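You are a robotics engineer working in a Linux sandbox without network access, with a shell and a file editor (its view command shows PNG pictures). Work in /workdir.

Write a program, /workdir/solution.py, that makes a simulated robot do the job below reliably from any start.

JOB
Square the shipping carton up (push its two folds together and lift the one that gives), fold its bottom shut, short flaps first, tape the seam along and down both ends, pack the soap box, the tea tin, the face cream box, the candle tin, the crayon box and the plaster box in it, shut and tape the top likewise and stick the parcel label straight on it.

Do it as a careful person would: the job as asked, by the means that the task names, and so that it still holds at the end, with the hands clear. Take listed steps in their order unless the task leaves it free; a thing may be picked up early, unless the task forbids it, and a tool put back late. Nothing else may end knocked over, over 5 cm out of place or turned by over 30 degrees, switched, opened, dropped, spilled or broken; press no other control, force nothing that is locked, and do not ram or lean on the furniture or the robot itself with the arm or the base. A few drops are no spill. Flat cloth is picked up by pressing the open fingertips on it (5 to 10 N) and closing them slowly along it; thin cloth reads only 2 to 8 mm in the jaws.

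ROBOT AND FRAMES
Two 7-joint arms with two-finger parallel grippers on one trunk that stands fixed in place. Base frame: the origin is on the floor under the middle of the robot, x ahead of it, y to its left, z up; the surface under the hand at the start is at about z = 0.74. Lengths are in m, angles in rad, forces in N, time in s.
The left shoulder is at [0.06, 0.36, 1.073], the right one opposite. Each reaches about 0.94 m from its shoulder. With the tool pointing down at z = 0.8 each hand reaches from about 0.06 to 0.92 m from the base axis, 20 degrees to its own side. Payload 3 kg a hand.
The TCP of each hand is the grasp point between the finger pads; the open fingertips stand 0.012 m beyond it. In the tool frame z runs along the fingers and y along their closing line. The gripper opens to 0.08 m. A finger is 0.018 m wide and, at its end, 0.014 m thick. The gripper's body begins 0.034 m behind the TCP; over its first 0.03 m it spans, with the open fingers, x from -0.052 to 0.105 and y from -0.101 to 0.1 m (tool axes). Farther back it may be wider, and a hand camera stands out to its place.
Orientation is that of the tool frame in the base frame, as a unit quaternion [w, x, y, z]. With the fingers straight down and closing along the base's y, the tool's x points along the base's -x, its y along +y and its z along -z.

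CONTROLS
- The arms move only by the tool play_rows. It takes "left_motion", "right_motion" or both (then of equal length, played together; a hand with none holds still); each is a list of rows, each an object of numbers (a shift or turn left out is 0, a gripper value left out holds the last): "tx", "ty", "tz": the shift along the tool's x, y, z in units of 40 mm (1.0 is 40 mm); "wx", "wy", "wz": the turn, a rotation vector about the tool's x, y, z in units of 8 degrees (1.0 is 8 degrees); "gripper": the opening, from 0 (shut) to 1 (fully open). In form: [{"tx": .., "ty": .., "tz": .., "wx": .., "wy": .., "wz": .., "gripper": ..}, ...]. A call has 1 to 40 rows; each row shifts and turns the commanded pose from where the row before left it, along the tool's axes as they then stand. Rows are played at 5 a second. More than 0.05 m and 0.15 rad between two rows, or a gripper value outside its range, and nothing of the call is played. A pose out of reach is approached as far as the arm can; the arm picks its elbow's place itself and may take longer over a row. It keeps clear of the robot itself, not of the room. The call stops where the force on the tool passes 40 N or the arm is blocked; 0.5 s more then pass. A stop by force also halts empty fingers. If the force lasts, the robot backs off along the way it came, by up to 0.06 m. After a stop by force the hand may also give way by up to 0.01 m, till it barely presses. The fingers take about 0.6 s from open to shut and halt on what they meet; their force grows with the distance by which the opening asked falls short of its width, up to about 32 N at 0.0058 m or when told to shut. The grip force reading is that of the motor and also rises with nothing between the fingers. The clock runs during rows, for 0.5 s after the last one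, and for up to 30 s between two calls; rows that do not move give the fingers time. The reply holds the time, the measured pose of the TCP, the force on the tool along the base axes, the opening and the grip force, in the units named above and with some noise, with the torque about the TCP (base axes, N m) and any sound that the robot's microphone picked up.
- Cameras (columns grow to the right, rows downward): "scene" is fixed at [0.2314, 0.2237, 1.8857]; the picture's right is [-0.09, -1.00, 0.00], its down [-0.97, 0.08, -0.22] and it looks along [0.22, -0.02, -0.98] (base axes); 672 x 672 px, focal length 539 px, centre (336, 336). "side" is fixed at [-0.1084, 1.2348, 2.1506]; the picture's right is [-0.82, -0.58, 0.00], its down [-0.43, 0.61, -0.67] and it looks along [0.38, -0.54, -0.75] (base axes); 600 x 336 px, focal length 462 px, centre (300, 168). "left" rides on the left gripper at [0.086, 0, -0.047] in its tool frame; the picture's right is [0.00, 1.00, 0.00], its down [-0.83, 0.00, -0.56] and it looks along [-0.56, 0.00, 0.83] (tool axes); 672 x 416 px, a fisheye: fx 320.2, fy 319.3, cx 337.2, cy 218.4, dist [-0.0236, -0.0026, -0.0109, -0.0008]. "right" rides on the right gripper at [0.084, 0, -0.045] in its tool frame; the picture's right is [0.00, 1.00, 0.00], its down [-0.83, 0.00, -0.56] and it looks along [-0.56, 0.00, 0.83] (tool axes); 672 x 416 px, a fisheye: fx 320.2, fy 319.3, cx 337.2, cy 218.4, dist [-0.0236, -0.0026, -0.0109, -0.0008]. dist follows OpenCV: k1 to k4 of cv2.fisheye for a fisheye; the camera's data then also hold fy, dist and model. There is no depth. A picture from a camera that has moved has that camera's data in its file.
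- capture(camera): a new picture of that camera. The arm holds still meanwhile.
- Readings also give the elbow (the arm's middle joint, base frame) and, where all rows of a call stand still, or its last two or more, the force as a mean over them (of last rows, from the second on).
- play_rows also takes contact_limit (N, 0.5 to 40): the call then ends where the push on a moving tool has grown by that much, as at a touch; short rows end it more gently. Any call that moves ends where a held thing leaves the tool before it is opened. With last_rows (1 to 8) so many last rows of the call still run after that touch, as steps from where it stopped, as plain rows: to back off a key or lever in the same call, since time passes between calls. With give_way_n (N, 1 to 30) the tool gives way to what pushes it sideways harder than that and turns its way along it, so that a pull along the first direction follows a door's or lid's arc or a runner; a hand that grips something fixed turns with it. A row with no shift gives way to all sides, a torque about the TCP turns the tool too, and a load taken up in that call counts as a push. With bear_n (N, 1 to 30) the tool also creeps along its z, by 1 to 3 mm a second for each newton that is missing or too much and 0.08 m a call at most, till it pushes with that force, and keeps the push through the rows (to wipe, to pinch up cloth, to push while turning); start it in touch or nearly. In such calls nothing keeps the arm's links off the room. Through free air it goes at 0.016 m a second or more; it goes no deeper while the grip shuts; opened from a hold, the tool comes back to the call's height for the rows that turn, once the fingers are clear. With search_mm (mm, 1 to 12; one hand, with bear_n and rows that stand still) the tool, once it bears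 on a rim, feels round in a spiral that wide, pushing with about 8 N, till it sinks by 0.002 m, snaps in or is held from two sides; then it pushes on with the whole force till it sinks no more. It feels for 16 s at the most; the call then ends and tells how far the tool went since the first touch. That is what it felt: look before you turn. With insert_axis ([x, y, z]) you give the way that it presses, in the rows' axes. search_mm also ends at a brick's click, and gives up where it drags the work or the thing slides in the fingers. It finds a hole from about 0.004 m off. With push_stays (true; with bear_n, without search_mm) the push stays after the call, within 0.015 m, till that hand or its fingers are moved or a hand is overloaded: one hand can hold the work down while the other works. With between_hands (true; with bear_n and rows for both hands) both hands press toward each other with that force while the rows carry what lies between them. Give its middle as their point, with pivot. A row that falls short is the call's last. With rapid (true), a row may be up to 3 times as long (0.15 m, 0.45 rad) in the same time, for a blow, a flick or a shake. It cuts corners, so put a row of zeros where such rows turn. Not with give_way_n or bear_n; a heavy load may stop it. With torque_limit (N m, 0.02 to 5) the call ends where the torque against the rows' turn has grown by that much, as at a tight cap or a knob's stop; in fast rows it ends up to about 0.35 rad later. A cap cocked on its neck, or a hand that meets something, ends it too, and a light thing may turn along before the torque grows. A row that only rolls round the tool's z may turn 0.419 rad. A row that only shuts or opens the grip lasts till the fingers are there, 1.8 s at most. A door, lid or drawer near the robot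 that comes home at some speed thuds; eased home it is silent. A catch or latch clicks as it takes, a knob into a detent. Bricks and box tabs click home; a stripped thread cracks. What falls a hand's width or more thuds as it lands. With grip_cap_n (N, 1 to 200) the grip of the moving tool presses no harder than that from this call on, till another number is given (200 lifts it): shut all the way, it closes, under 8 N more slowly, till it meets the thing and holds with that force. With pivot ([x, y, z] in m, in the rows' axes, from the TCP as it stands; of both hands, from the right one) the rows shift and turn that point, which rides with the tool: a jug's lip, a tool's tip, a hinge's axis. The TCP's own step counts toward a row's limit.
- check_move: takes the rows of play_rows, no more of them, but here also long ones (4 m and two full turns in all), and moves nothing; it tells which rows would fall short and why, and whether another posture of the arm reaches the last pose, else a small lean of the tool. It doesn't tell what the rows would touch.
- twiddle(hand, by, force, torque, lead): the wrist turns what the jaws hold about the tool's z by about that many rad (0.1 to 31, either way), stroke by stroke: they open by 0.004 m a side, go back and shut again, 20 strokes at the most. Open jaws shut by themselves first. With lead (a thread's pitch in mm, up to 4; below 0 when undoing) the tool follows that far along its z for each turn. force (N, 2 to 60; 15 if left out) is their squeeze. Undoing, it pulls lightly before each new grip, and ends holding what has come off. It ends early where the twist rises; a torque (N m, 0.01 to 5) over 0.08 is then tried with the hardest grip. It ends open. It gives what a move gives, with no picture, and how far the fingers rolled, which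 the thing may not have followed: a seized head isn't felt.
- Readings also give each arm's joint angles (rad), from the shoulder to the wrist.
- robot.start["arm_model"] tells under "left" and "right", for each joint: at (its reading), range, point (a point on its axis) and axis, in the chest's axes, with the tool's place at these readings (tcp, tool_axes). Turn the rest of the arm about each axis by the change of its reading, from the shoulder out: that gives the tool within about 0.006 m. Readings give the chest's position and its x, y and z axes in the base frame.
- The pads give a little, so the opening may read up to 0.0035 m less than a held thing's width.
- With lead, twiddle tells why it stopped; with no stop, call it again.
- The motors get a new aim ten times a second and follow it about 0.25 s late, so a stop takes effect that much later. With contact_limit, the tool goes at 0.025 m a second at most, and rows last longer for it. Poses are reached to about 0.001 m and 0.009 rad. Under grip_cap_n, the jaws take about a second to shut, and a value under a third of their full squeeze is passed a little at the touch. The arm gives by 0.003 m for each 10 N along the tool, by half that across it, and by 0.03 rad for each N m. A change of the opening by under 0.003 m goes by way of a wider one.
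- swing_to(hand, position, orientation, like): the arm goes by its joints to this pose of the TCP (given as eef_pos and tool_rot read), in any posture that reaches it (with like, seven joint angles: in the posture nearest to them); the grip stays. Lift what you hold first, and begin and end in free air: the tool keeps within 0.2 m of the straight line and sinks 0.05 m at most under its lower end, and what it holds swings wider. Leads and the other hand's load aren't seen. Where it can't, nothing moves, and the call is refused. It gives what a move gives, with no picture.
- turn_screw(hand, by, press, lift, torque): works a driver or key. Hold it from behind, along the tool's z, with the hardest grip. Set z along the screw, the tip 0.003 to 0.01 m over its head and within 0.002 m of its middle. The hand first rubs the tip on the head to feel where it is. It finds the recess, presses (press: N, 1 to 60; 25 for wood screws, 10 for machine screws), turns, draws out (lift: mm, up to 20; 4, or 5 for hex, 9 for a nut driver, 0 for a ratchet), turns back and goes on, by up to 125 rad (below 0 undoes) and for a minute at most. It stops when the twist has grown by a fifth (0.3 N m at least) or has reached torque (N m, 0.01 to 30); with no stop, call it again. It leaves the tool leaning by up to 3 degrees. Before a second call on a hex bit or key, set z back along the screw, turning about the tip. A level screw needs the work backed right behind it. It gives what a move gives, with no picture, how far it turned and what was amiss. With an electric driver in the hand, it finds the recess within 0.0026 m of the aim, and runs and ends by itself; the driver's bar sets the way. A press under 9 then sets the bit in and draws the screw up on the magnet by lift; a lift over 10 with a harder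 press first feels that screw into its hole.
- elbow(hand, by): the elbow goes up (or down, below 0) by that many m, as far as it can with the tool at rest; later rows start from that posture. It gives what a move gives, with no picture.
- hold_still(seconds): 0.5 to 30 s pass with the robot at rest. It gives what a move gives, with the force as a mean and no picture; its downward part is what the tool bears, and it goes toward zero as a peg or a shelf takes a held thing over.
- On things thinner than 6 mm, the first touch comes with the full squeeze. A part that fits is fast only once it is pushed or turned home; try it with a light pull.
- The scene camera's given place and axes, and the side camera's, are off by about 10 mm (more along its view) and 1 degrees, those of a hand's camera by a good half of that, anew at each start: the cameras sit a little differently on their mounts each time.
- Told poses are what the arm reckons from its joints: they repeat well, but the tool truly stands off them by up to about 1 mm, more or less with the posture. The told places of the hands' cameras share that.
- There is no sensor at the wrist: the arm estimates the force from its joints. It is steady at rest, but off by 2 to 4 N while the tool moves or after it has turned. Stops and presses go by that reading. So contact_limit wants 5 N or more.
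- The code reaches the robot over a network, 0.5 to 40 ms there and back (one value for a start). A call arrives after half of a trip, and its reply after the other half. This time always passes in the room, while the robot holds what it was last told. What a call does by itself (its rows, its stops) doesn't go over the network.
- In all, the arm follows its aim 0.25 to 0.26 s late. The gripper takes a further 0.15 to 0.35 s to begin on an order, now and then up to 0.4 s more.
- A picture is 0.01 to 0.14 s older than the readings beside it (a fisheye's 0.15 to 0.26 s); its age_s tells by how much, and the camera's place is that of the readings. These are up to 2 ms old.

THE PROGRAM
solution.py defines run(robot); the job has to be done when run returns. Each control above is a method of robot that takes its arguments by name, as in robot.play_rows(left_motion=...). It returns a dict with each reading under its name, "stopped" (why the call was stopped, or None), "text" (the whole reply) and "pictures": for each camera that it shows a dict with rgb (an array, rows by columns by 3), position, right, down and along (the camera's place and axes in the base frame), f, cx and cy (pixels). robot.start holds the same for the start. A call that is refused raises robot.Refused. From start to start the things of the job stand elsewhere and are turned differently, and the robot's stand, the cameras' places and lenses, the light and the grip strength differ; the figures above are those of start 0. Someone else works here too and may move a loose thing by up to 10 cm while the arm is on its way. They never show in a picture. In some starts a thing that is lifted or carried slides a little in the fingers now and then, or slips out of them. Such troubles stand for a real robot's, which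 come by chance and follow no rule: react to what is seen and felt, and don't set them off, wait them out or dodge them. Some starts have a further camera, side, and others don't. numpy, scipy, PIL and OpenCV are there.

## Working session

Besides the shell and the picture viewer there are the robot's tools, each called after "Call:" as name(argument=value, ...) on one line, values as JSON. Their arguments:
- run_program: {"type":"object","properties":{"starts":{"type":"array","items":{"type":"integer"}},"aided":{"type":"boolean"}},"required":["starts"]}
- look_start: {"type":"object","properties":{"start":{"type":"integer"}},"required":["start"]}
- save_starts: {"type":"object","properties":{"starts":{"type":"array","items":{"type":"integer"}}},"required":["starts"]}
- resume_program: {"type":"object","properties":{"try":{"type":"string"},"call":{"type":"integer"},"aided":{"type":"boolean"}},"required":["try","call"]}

Start 0 reads:
t: 0.0
left_eef_pos: [0.3755, 0.428, 1.0817]
left_tool_rot: [0.0, 0.0, 1.0, 0.0]
left_force: [0.0, 0.0, 0.0]
left_torque: [0.0, 0.0, 0.0]
left_opening: 0.08
left_gripper_force: 0.1
left_joint angles: [-0.195, -0.737, -0.016, 2.707, -0.01, 1.169, -0.202]
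left_elbow: [-0.0879, 0.3322, 1.3629]
right_eef_pos: [0.4066, 0.057, 1.0509]
right_tool_rot: [0.0, 0.0, 1.0, 0.0]
right_force: [0.0, 0.0, 0.0]
right_torque: [0.0, 0.0, 0.0]
right_opening: 0.08
right_gripper_force: 0.1
right_joint angles: [0.789, 0.003, 0.089, 2.117, 0.0, 1.019, 0.878]
right_elbow: [0.1141, -0.296, 1.3888]
chest position: [0.0002, -0.0001, 1.073]
chest axes: [[1.0, 0.0, 0.0], [0.0, 1.0, 0.0], [0.0, 0.0, 1.0]]
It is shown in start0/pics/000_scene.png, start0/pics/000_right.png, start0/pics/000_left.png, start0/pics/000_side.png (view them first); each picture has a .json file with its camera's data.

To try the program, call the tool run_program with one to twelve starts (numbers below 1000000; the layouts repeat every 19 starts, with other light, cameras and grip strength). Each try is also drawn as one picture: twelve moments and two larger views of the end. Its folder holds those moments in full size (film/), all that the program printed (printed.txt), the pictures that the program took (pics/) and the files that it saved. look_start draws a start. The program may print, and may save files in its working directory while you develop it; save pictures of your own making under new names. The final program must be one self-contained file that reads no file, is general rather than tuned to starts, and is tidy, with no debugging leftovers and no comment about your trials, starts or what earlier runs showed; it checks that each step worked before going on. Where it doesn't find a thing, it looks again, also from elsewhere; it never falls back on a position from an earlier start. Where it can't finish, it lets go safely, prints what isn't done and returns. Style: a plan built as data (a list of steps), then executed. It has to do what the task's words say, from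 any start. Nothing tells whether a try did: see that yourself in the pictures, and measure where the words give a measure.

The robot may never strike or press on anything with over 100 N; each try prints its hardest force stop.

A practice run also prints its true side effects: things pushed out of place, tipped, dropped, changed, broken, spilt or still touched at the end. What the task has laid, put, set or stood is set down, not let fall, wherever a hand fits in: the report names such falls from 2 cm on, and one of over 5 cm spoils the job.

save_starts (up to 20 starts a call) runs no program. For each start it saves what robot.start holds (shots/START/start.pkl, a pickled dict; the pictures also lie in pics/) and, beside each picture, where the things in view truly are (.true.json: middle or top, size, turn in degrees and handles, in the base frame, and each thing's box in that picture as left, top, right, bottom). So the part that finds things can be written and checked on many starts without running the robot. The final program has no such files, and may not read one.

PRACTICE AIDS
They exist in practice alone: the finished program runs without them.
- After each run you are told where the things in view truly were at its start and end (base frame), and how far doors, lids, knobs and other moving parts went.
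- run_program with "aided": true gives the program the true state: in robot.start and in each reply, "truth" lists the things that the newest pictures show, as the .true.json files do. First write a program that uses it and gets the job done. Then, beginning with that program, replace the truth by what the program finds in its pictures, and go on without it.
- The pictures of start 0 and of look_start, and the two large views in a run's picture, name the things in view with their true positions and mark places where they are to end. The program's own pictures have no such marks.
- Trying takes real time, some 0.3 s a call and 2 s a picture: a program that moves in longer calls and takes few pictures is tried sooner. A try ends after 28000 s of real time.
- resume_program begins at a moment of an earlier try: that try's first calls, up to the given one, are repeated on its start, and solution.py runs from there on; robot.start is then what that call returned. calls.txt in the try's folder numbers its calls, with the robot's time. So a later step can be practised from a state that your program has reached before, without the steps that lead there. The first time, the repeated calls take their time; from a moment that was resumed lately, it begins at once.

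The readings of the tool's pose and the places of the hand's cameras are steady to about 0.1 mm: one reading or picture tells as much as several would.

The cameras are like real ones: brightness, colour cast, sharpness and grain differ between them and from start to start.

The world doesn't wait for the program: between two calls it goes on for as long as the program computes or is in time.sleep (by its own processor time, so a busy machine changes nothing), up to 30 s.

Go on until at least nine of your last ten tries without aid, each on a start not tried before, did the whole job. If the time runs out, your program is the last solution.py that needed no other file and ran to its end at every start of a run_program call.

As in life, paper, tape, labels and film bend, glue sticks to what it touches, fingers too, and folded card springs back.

```bash
cd /workdir; ls -laR . | head -60; cat start0/pics/*.json; nproc; free -g; python3 -c "import sys, numpy, scipy, cv2; print(sys.version, numpy.__version__, scipy.__version__, cv2.__version__)"; pip list 2>/dev/null
```

```text
.:
total 16
drwxr-xr-x  4 agent agent 4096 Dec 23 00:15 .
drwxr-xr-x 22 root  root  4096 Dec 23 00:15 ..
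drwxr-xr-x  2 agent agent 4096 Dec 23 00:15 pics
drwxr-xr-x  3 agent agent 4096 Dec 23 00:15 start0

./pics:
total 8
drwxr-xr-x 2 agent agent 4096 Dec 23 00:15 .
drwxr-xr-x 4 agent agent 4096 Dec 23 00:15 ..

./start0:
total 12
drwxr-xr-x 3 agent agent 4096 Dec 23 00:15 .
drwxr-xr-x 4 agent agent 4096 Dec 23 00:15 ..
drwxr-xr-x 2 agent agent 4096 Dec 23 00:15 pics

./start0/pics:
total 1668
drwxr-xr-x 2 agent agent   4096 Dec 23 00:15 .
drwxr-xr-x 3 agent agent   4096 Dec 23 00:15 ..
-rw-r--r-- 1 agent agent    273 Jan  1  1970 000_left.json
-rw-r--r-- 1 agent agent 373437 Jan  1  1970 000_left.png
-rw-r--r-- 1 agent agent    276 Jan  1  1970 000_right.json
-rw-r--r-- 1 agent agent 379803 Jan  1  1970 000_right.png
-rw-r--r-- 1 agent agent    197 Jan  1  1970 000_scene.json
-rw-r--r-- 1 agent agent 608079 Jan  1  1970 000_scene.png
-rw-r--r-- 1 agent agent    199 Jan  1  1970 000_side.json
-rw-r--r-- 1 agent agent 314974 Jan  1  1970 000_side.png
{"position": [0.2888, 0.4273, 1.1287], "right": [0.0011, 1.0, 0.0005], "down": [0.828, -0.0012, 0.5607], "along": [0.5607, -0.0003, -0.828], "f": 320.2, "cx": 337.2, "cy": 218.4, "fy": 319.3, "dist": [-0.0236, -0.0026, -0.0109, -0.0008], "model": "fisheye", "age_s": 0.179}{"position": [0.3228, 0.0561, 1.0968], "right": [0.0019, 1.0, -0.0001], "down": [0.8283, -0.0016, 0.5604], "along": [0.5604, -0.0012, -0.8283], "f": 320.2, "cx": 337.2, "cy": 218.4, "fy": 319.3, "dist": [-0.0236, -0.0026, -0.0109, -0.0008], "model": "fisheye", "age_s": 0.208}{"position": [0.2314, 0.2237, 1.8857], "right": [-0.0858, -0.9963, 0.0], "down": [-0.9716, 0.0837, -0.2214], "along": [0.2206, -0.019, -0.9752], "f": 538.7, "cx": 336.0, "cy": 336.0, "age_s": 0.13}{"position": [-0.1084, 1.2348, 2.1506], "right": [-0.8172, -0.5764, 0.0], "down": [-0.4301, 0.6097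, -0.6658], "along": [0.3838, -0.5441, -0.7461], "f": 461.6, "cx": 300.0, "cy": 168.0, "age_s": 0.11}2
               total        used        free      shared  buff/cache   available
Mem:               3           0           3           0           0           3
Swap:              0           0           0
3.13.15 (main, Aug  5 2026, 12:25:43) [GCC 15.3.0] 2.3.5 1.16.1 4.12.0
```

View /workdir/start0/pics/000_scene.png

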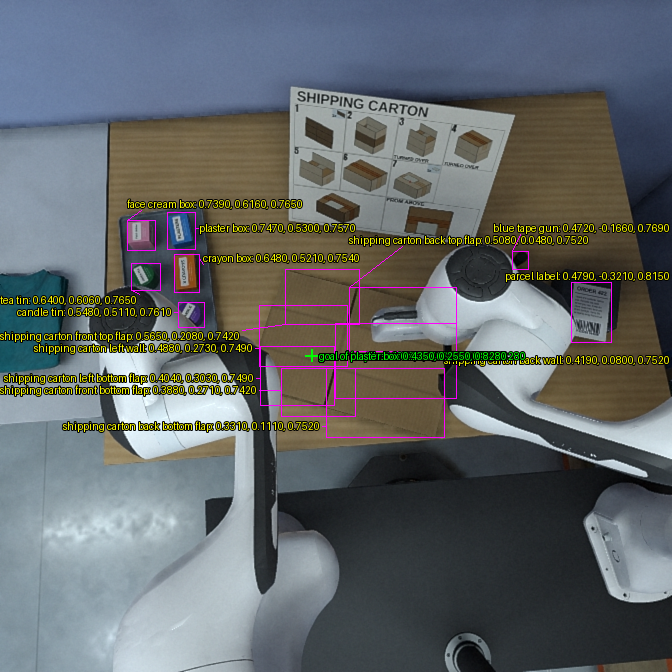

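View /workdir/start0/pics/000_side.png

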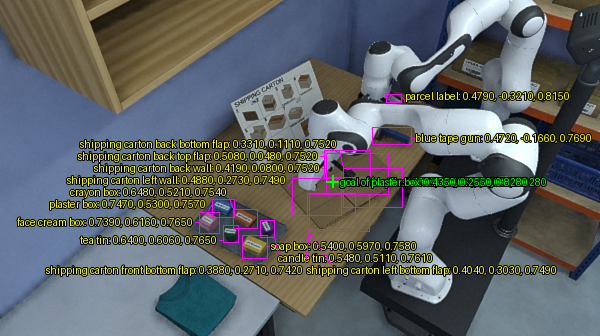

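View /workdir/start0/pics/000_left.png

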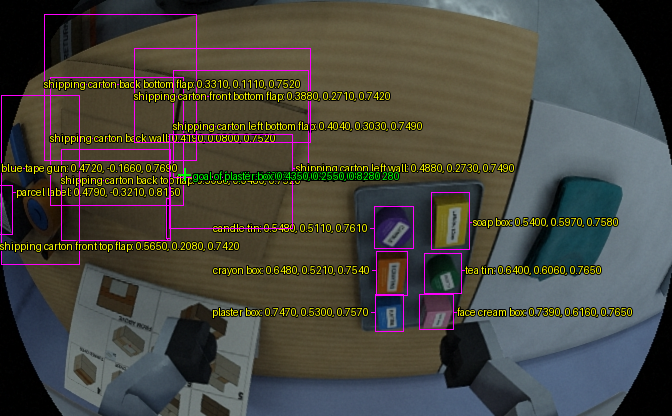

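View /workdir/start0/pics/000_right.png

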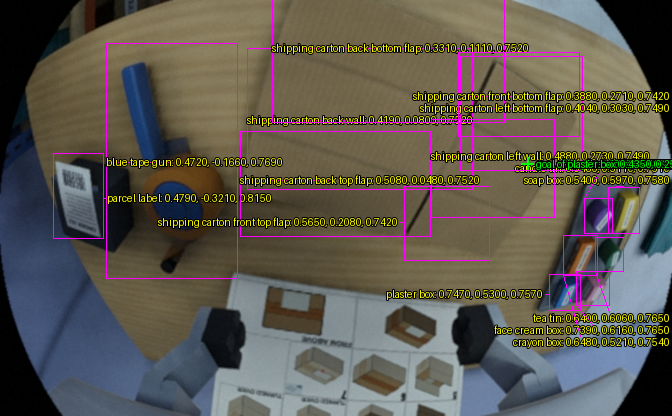

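Call:
save_starts(starts=[0,1,2,3,4,5,6,7,8,9,10,11,12,13,14,15,16,17,18])

```text
shots/0: start.pkl, pics/000_scene.true.json, pics/000_right.true.json, pics/000_left.true.json, pics/000_side.true.json
shots/1: start.pkl, pics/000_scene.true.json, pics/000_right.true.json, pics/000_left.true.json, pics/000_side.true.json
shots/2: start.pkl, pics/000_scene.true.json, pics/000_right.true.json, pics/000_left.true.json, pics/000_side.true.json
shots/3: start.pkl, pics/000_scene.true.json, pics/000_right.true.json, pics/000_left.true.json, pics/000_side.true.json
shots/4: start.pkl, pics/000_scene.true.json, pics/000_right.true.json, pics/000_left.true.json, pics/000_side.true.json
shots/5: start.pkl, pics/000_scene.true.json, pics/000_right.true.json, pics/000_left.true.json, pics/000_side.true.json
shots/6: start.pkl, pics/000_scene.true.json, pics/000_right.true.json, pics/000_left.true.json, pics/000_side.true.json
shots/7: start.pkl, pics/000_scene.true.json, pics/000_right.true.json, pics/000_left.true.json, pics/000_side.true.json
shots/8: start.pkl, pics/000_scene.true.json, pics/000_right.true.json, pics/000_left.true.json, pics/000_side.true.json
shots/9: start.pkl, pics/000_scene.true.json, pics/000_right.true.json, pics/000_left.true.json, pics/000_side.true.json
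shots/10: start.pkl, pics/000_scene.true.json, pics/000_right.true.json, pics/000_left.true.json, pics/000_side.true.json
shots/11: start.pkl, pics/000_scene.true.json, pics/000_right.true.json, pics/000_left.true.json, pics/000_side.true.json
shots/12: start.pkl, pics/000_scene.true.json, pics/000_right.true.json, pics/000_left.true.json, pics/000_side.true.json
shots/13: start.pkl, pics/000_scene.true.json, pics/000_right.true.json, pics/000_left.true.json, pics/000_side.true.json
shots/14: start.pkl, pics/000_scene.true.json, pics/000_right.true.json, pics/000_left.true.json, pics/000_side.true.json
shots/15: start.pkl, pics/000_scene.true.json, pics/000_right.true.json, pics/000_left.true.json, pics/000_side.true.json
shots/16: start.pkl, pics/000_scene.true.json, pics/000_right.true.json, pics/000_left.true.json, pics/000_side.true.json
shots/17: start.pkl, pics/000_scene.true.json, pics/000_right.true.json, pics/000_left.true.json, pics/000_side.true.json
shots/18: start.pkl, pics/000_scene.true.json, pics/000_right.true.json, pics/000_left.true.json, pics/000_side.true.json
```

```bash
cd /workdir; ls shots/0 shots/0/pics; for c in scene side; do python3 -c "
import json
d=json.load(open('shots/0/pics/000_$c.true.json'))
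print(type(d))
if isinstance(d,dict):
  for k,v in d.items():
    if isinstance(v,list):
      for e in v: print(k,e)
    else: print(k,v)
else:
  for e in d: print(e)
"; done; python3 -c "
import pickle
d=pickle.load(open('shots/0/start.pkl','rb'))
for k,v in d.items():
  if k=='pictures':
    for c,p in v.items(): print(c,{a:(b if a!='rgb' else b.shape) for a,b in p.items()})
  else: print(k,repr(v))
"
```

```text
shots/0:
pics
start.pkl

shots/0/pics:
000_left.json
000_left.png
000_left.true.json
000_right.json
000_right.png
000_right.true.json
000_scene.json
000_scene.png
000_scene.true.json
000_side.json
000_side.png
000_side.true.json
<class 'dict'>
time_s 0.0
things {'name': 'soap box', 'centre': [0.54, 0.597, 0.758], 'size': [0.075, 0.048, 0.028], 'yaw': 8.0, 'tilt': 0, 'foot_top_z': [0.744, 0.772]}
things {'name': 'shipping carton inside', 'top': [0.435, 0.255, 0.828], 'size': [0.228, 0.158], 'yaw': -110.0}
things {'name': 'tea tin', 'centre': [0.64, 0.606, 0.765], 'size': [0.05, 0.05, 0.042], 'yaw': 25.0, 'tilt': 0, 'foot_top_z': [0.744, 0.786], 'box': [131, 263, 160, 290]}
things {'name': 'face cream box', 'centre': [0.739, 0.616, 0.765], 'size': [0.048, 0.048, 0.042], 'yaw': 1.0, 'tilt': 0, 'foot_top_z': [0.744, 0.786], 'box': [127, 220, 155, 250]}
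things {'name': 'candle tin', 'centre': [0.548, 0.511, 0.761], 'size': [0.052, 0.052, 0.034], 'yaw': -30.0, 'tilt': 0, 'foot_top_z': [0.744, 0.778], 'box': [178, 302, 204, 327]}
things {'name': 'crayon box', 'centre': [0.648, 0.521, 0.754], 'size': [0.078, 0.045, 0.02], 'yaw': 3.0, 'tilt': 0, 'foot_top_z': [0.744, 0.764], 'box': [174, 254, 199, 292]}
things {'name': 'plaster box', 'centre': [0.747, 0.53, 0.757], 'size': [0.07, 0.044, 0.026], 'yaw': 9.0, 'tilt': 0, 'foot_top_z': [0.744, 0.77], 'box': [167, 212, 195, 249]}
things {'name': 'parcel label', 'centre': [0.479, -0.321, 0.815], 'size': [0.076, 0.114, 0.0], 'yaw': -106.0, 'tilt': 0, 'foot_top_z': [0.814, 0.816], 'box': [571, 282, 611, 342]}
things {'name': 'shipping carton back wall', 'centre': [0.419, 0.08, 0.752], 'moves': 'turns', 'axis': [-0.94, 0.34, 0.0], 'pivot': [0.379, -0.033, 0.75], 'now': 178.0, 'shut_open': [90.0, 0.0], 'box': [335, 323, 456, 398]}
things {'name': 'shipping carton back bottom flap', 'centre': [0.331, 0.111, 0.752], 'handles': [[0.285, 0.086, 0.752]], 'moves': 'turns', 'axis': [-0.34, -0.94, 0.0], 'pivot': [0.372, 0.097, 0.752], 'now': 0.0, 'shut_open': [90.0, 0.0], 'box': [326, 368, 444, 437]}
things {'name': 'shipping carton back top flap', 'centre': [0.508, 0.048, 0.752], 'handles': [[0.541, 0.036, 0.752]], 'moves': 'turns', 'axis': [0.34, 0.94, 0.0], 'pivot': [0.467, 0.063, 0.752], 'now': 0.0, 'shut_open': [90.0, 0.0], 'box': [349, 287, 456, 351]}
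things {'name': 'shipping carton left bottom flap', 'centre': [0.404, 0.303, 0.749], 'handles': [[0.362, 0.289, 0.75]], 'moves': 'turns', 'axis': [-0.34, -0.94, 0.03], 'pivot': [0.444, 0.288, 0.749], 'now': 0.0, 'shut_open': [90.0, 0.0], 'box': [260, 346, 334, 405]}
things {'name': 'blue tape gun', 'centre': [0.472, -0.166, 0.769], 'size': [0.307, 0.125, 0.058], 'yaw': 3.0, 'tilt': 0, 'foot_top_z': [0.74, 0.798], 'handles': [[0.38, -0.188, 0.769]], 'box': [512, 251, 528, 269]}
things {'name': 'shipping carton front bottom flap', 'centre': [0.388, 0.271, 0.742], 'handles': [[0.369, 0.32, 0.742]], 'moves': 'turns', 'axis': [0.34, 0.94, 0.0], 'pivot': [0.429, 0.257, 0.742], 'now': 0.0, 'shut_open': [90.0, 0.0], 'box': [281, 368, 355, 416]}
things {'name': 'shipping carton front top flap', 'centre': [0.565, 0.208, 0.742], 'handles': [[0.598, 0.196, 0.742]], 'moves': 'turns', 'axis': [-0.34, -0.94, 0.0], 'pivot': [0.524, 0.223, 0.742], 'now': 0.0, 'shut_open': [90.0, 0.0], 'box': [285, 269, 359, 324]}
things {'name': 'shipping carton left wall', 'centre': [0.488, 0.273, 0.749], 'moves': 'turns', 'axis': [-0.94, 0.34, 0.0], 'pivot': [0.46, 0.193, 0.75], 'now': 2.0, 'shut_open': [90.0, 0.0], 'box': [259, 305, 347, 366]}
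<class 'dict'>
time_s 0.0
things {'name': 'soap box', 'centre': [0.54, 0.597, 0.758], 'size': [0.075, 0.048, 0.028], 'yaw': 8.0, 'tilt': 0, 'foot_top_z': [0.744, 0.772], 'box': [242, 235, 267, 258]}
things {'name': 'shipping carton inside', 'top': [0.435, 0.255, 0.828], 'size': [0.228, 0.158], 'yaw': -110.0}
things {'name': 'tea tin', 'centre': [0.64, 0.606, 0.765], 'size': [0.05, 0.05, 0.042], 'yaw': 25.0, 'tilt': 0, 'foot_top_z': [0.744, 0.786], 'box': [223, 225, 238, 242]}
things {'name': 'face cream box', 'centre': [0.739, 0.616, 0.765], 'size': [0.048, 0.048, 0.042], 'yaw': 1.0, 'tilt': 0, 'foot_top_z': [0.744, 0.786], 'box': [199, 212, 219, 233]}
things {'name': 'candle tin', 'centre': [0.548, 0.511, 0.761], 'size': [0.052, 0.052, 0.034], 'yaw': -30.0, 'tilt': 0, 'foot_top_z': [0.744, 0.778], 'box': [260, 220, 274, 237]}
things {'name': 'crayon box', 'centre': [0.648, 0.521, 0.754], 'size': [0.078, 0.045, 0.02], 'yaw': 3.0, 'tilt': 0, 'foot_top_z': [0.744, 0.764], 'box': [233, 209, 257, 228]}
things {'name': 'plaster box', 'centre': [0.747, 0.53, 0.757], 'size': [0.07, 0.044, 0.026], 'yaw': 9.0, 'tilt': 0, 'foot_top_z': [0.744, 0.77], 'box': [212, 199, 234, 217]}
things {'name': 'parcel label', 'centre': [0.479, -0.321, 0.815], 'size': [0.076, 0.114, 0.0], 'yaw': -106.0, 'tilt': 0, 'foot_top_z': [0.814, 0.816], 'box': [386, 94, 401, 102]}
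things {'name': 'shipping carton back wall', 'centre': [0.419, 0.08, 0.752], 'moves': 'turns', 'axis': [-0.94, 0.34, 0.0], 'pivot': [0.379, -0.033, 0.75], 'now': 178.0, 'shut_open': [90.0, 0.0], 'box': [326, 153, 388, 194]}
things {'name': 'shipping carton back bottom flap', 'centre': [0.331, 0.111, 0.752], 'handles': [[0.285, 0.086, 0.752]], 'moves': 'turns', 'axis': [-0.34, -0.94, 0.0], 'pivot': [0.372, 0.097, 0.752], 'now': 0.0, 'shut_open': [90.0, 0.0], 'box': [343, 168, 402, 207]}
things {'name': 'shipping carton back top flap', 'centre': [0.508, 0.048, 0.752], 'handles': [[0.541, 0.036, 0.752]], 'moves': 'turns', 'axis': [0.34, 0.94, 0.0], 'pivot': [0.467, 0.063, 0.752], 'now': 0.0, 'shut_open': [90.0, 0.0], 'box': [324, 150, 370, 177]}
things {'name': 'shipping carton left bottom flap', 'centre': [0.404, 0.303, 0.749], 'handles': [[0.362, 0.289, 0.75]], 'moves': 'turns', 'axis': [-0.34, -0.94, 0.03], 'pivot': [0.444, 0.288, 0.749], 'now': 0.0, 'shut_open': [90.0, 0.0], 'box': [307, 193, 355, 229]}
things {'name': 'blue tape gun', 'centre': [0.472, -0.166, 0.769], 'size': [0.307, 0.125, 0.058], 'yaw': 3.0, 'tilt': 0, 'foot_top_z': [0.74, 0.798], 'handles': [[0.38, -0.188, 0.769]], 'box': [372, 127, 411, 144]}
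things {'name': 'shipping carton front bottom flap', 'centre': [0.388, 0.271, 0.742], 'handles': [[0.369, 0.32, 0.742]], 'moves': 'turns', 'axis': [0.34, 0.94, 0.0], 'pivot': [0.429, 0.257, 0.742], 'now': 0.0, 'shut_open': [90.0, 0.0], 'box': [309, 194, 369, 231]}
things {'name': 'shipping carton front top flap', 'centre': [0.565, 0.208, 0.742], 'handles': [[0.598, 0.196, 0.742]], 'moves': 'turns', 'axis': [-0.34, -0.94, 0.0], 'pivot': [0.524, 0.223, 0.742], 'now': 0.0, 'shut_open': [90.0, 0.0]}
things {'name': 'shipping carton left wall', 'centre': [0.488, 0.273, 0.749], 'moves': 'turns', 'axis': [-0.94, 0.34, 0.0], 'pivot': [0.46, 0.193, 0.75], 'now': 2.0, 'shut_open': [90.0, 0.0], 'box': [292, 178, 341, 215]}
stopped None
text 't: 0.0\nleft_eef_pos: [0.3755, 0.428, 1.0817]\nleft_tool_rot: [0.0, 0.0, 1.0, 0.0]\nleft_force: [0.0, 0.0, 0.0]\nleft_torque: [0.0, 0.0, 0.0]\nleft_opening: 0.08\nleft_gripper_force: 0.1\nleft_joint angles: [-0.195, -0.737, -0.016, 2.707, -0.01, 1.169, -0.202]\nleft_elbow: [-0.0879, 0.3322, 1.3629]\nright_eef_pos: [0.4066, 0.057, 1.0509]\nright_tool_rot: [0.0, 0.0, 1.0, 0.0]\nright_force: [0.0, 0.0, 0.0]\nright_torque: [0.0, 0.0, 0.0]\nright_opening: 0.08\nright_gripper_force: 0.1\nright_joint angles: [0.789, 0.003, 0.089, 2.117, 0.0, 1.019, 0.878]\nright_elbow: [0.1141, -0.296, 1.3888]\nchest position: [0.0002, -0.0001, 1.073]\nchest axes: [[1.0, 0.0, 0.0], [0.0, 1.0, 0.0], [0.0, 0.0, 1.0]]'
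t 0.0
left_eef_pos [0.3755, 0.428, 1.0817]
left_tool_rot [0.0, 0.0, 1.0, 0.0]
left_force [0.0, 0.0, 0.0]
left_torque [0.0, 0.0, 0.0]
left_opening 0.08
left_gripper_force 0.1
left_joint angles [-0.195, -0.737, -0.016, 2.707, -0.01, 1.169, -0.202]
left_elbow [-0.0879, 0.3322, 1.3629]
right_eef_pos [0.4066, 0.057, 1.0509]
right_tool_rot [0.0, 0.0, 1.0, 0.0]
right_force [0.0, 0.0, 0.0]
right_torque [0.0, 0.0, 0.0]
right_opening 0.08
right_gripper_force 0.1
right_joint angles [0.789, 0.003, 0.089, 2.117, 0.0, 1.019, 0.878]
right_elbow [0.1141, -0.296, 1.3888]
chest position [0.0002, -0.0001, 1.073]
chest axes [[1.0, 0.0, 0.0], [0.0, 1.0, 0.0], [0.0, 0.0, 1.0]]
scene {'position': array([0.2314, 0.2237, 1.8857]), 'right': array([-0.0858, -0.9963,  0.    ]), 'down': array([-0.9716,  0.0837, -0.2214]), 'along': array([ 0.2206, -0.019 , -0.9752]), 'f': 538.7, 'cx': 336.0, 'cy': 336.0, 'age_s': 0.13, 'rgb': (672, 672, 3)}
right {'position': array([0.3228, 0.0561, 1.0968]), 'right': array([ 1.9e-03,  1.0e+00, -1.0e-04]), 'down': array([ 0.8283, -0.0016,  0.5604]), 'along': array([ 0.5604, -0.0012, -0.8283]), 'f': 320.2, 'cx': 337.2, 'cy': 218.4, 'fy': 319.3, 'dist': array([-0.0236, -0.0026, -0.0109, -0.0008]), 'model': 'fisheye', 'age_s': 0.208, 'rgb': (416, 672, 3)}
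left {'position': array([0.2888, 0.4273, 1.1287]), 'right': array([1.1e-03, 1.0e+00, 5.0e-04]), 'down': array([ 0.828 , -0.0012,  0.5607]), 'along': array([ 5.607e-01, -3.000e-04, -8.280e-01]), 'f': 320.2, 'cx': 337.2, 'cy': 218.4, 'fy': 319.3, 'dist': array([-0.0236, -0.0026, -0.0109, -0.0008]), 'model': 'fisheye', 'age_s': 0.179, 'rgb': (416, 672, 3)}
side {'position': array([-0.1084,  1.2348,  2.1506]), 'right': array([-0.8172, -0.5764,  0.    ]), 'down': array([-0.4301,  0.6097, -0.6658]), 'along': array([ 0.3838, -0.5441, -0.7461]), 'f': 461.6, 'cx': 300.0, 'cy': 168.0, 'age_s': 0.11, 'rgb': (336, 600, 3)}
arm_model {'left': {'at': [-0.19565, -0.73618, -0.01501, 2.7077, -0.01065, 1.16955, -0.20228], 'range': [[-2.86234, 2.86234], [-1.72788, 1.72788], [-2.86234, 2.86234], [0.10472, 3.03687], [-2.86234, 2.86234], [-0.57596, 3.12414], [-3.64774, 2.07694]], 'point': [[0.06, 0.36, 0.0], [0.06, 0.36, 0.0], [-0.1481, 0.3187, 0.2342], [-0.0884, 0.3318, 0.2896], [0.2893, 0.4104, 0.2157], [0.2893, 0.4104, 0.2157], [0.3755, 0.428, 0.1087]], 'axis': [[0.0, 0.0, -1.0], [-0.1945, 0.9809, 0.0], [0.6586, 0.1306, -0.741], [-0.2054, 0.9786, -0.0101], [-0.9019, -0.1853, 0.3902], [-0.2013, 0.9795, -0.0003], [-0.0005, 0.0002, 1.0]], 'slides': [False, False, False, False, False, False, False], 'tcp': [0.3756, 0.428, 0.0087], 'tool_axes': [[-1.0, -0.0004, -0.0005], [-0.0004, 1.0, -0.0002], [0.0005, -0.0002, -1.0]]}, 'right': {'at': [0.78906, 0.00436, 0.08814, 2.11778, -0.00052, 1.01962, 0.87773], 'range': [[-2.86234, 2.86234], [-1.72788, 1.72788], [-2.86234, 2.86234], [0.10472, 3.03687], [-2.86234, 2.86234], [-0.57596, 3.12414], [-3.64774, 2.07694]], 'point': [[0.06, -0.36, 0.0], [0.06, -0.36, 0.0], [0.061, -0.359, 0.316], [0.1137, -0.2956, 0.3156], [0.3504, -0.0108, 0.1848], [0.3504, -0.0108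, 0.1848], [0.4066, 0.0569, 0.0778]], 'axis': [[0.0, 0.0, 1.0], [-0.7097, 0.7045, 0.0], [0.0031, 0.0031, 1.0], [-0.769, 0.6392, 0.0004], [0.5444, 0.6552, -0.5238], [-0.7692, 0.639, -0.0001], [-0.0001, -0.0002, -1.0]], 'slides': [False, False, False, False, False, False, False], 'tcp': [0.4066, 0.0569, -0.0222], 'tool_axes': [[-1.0, 0.0002, 0.0001], [0.0002, 1.0, -0.0002], [-0.0001, -0.0002, -1.0]]}}
```

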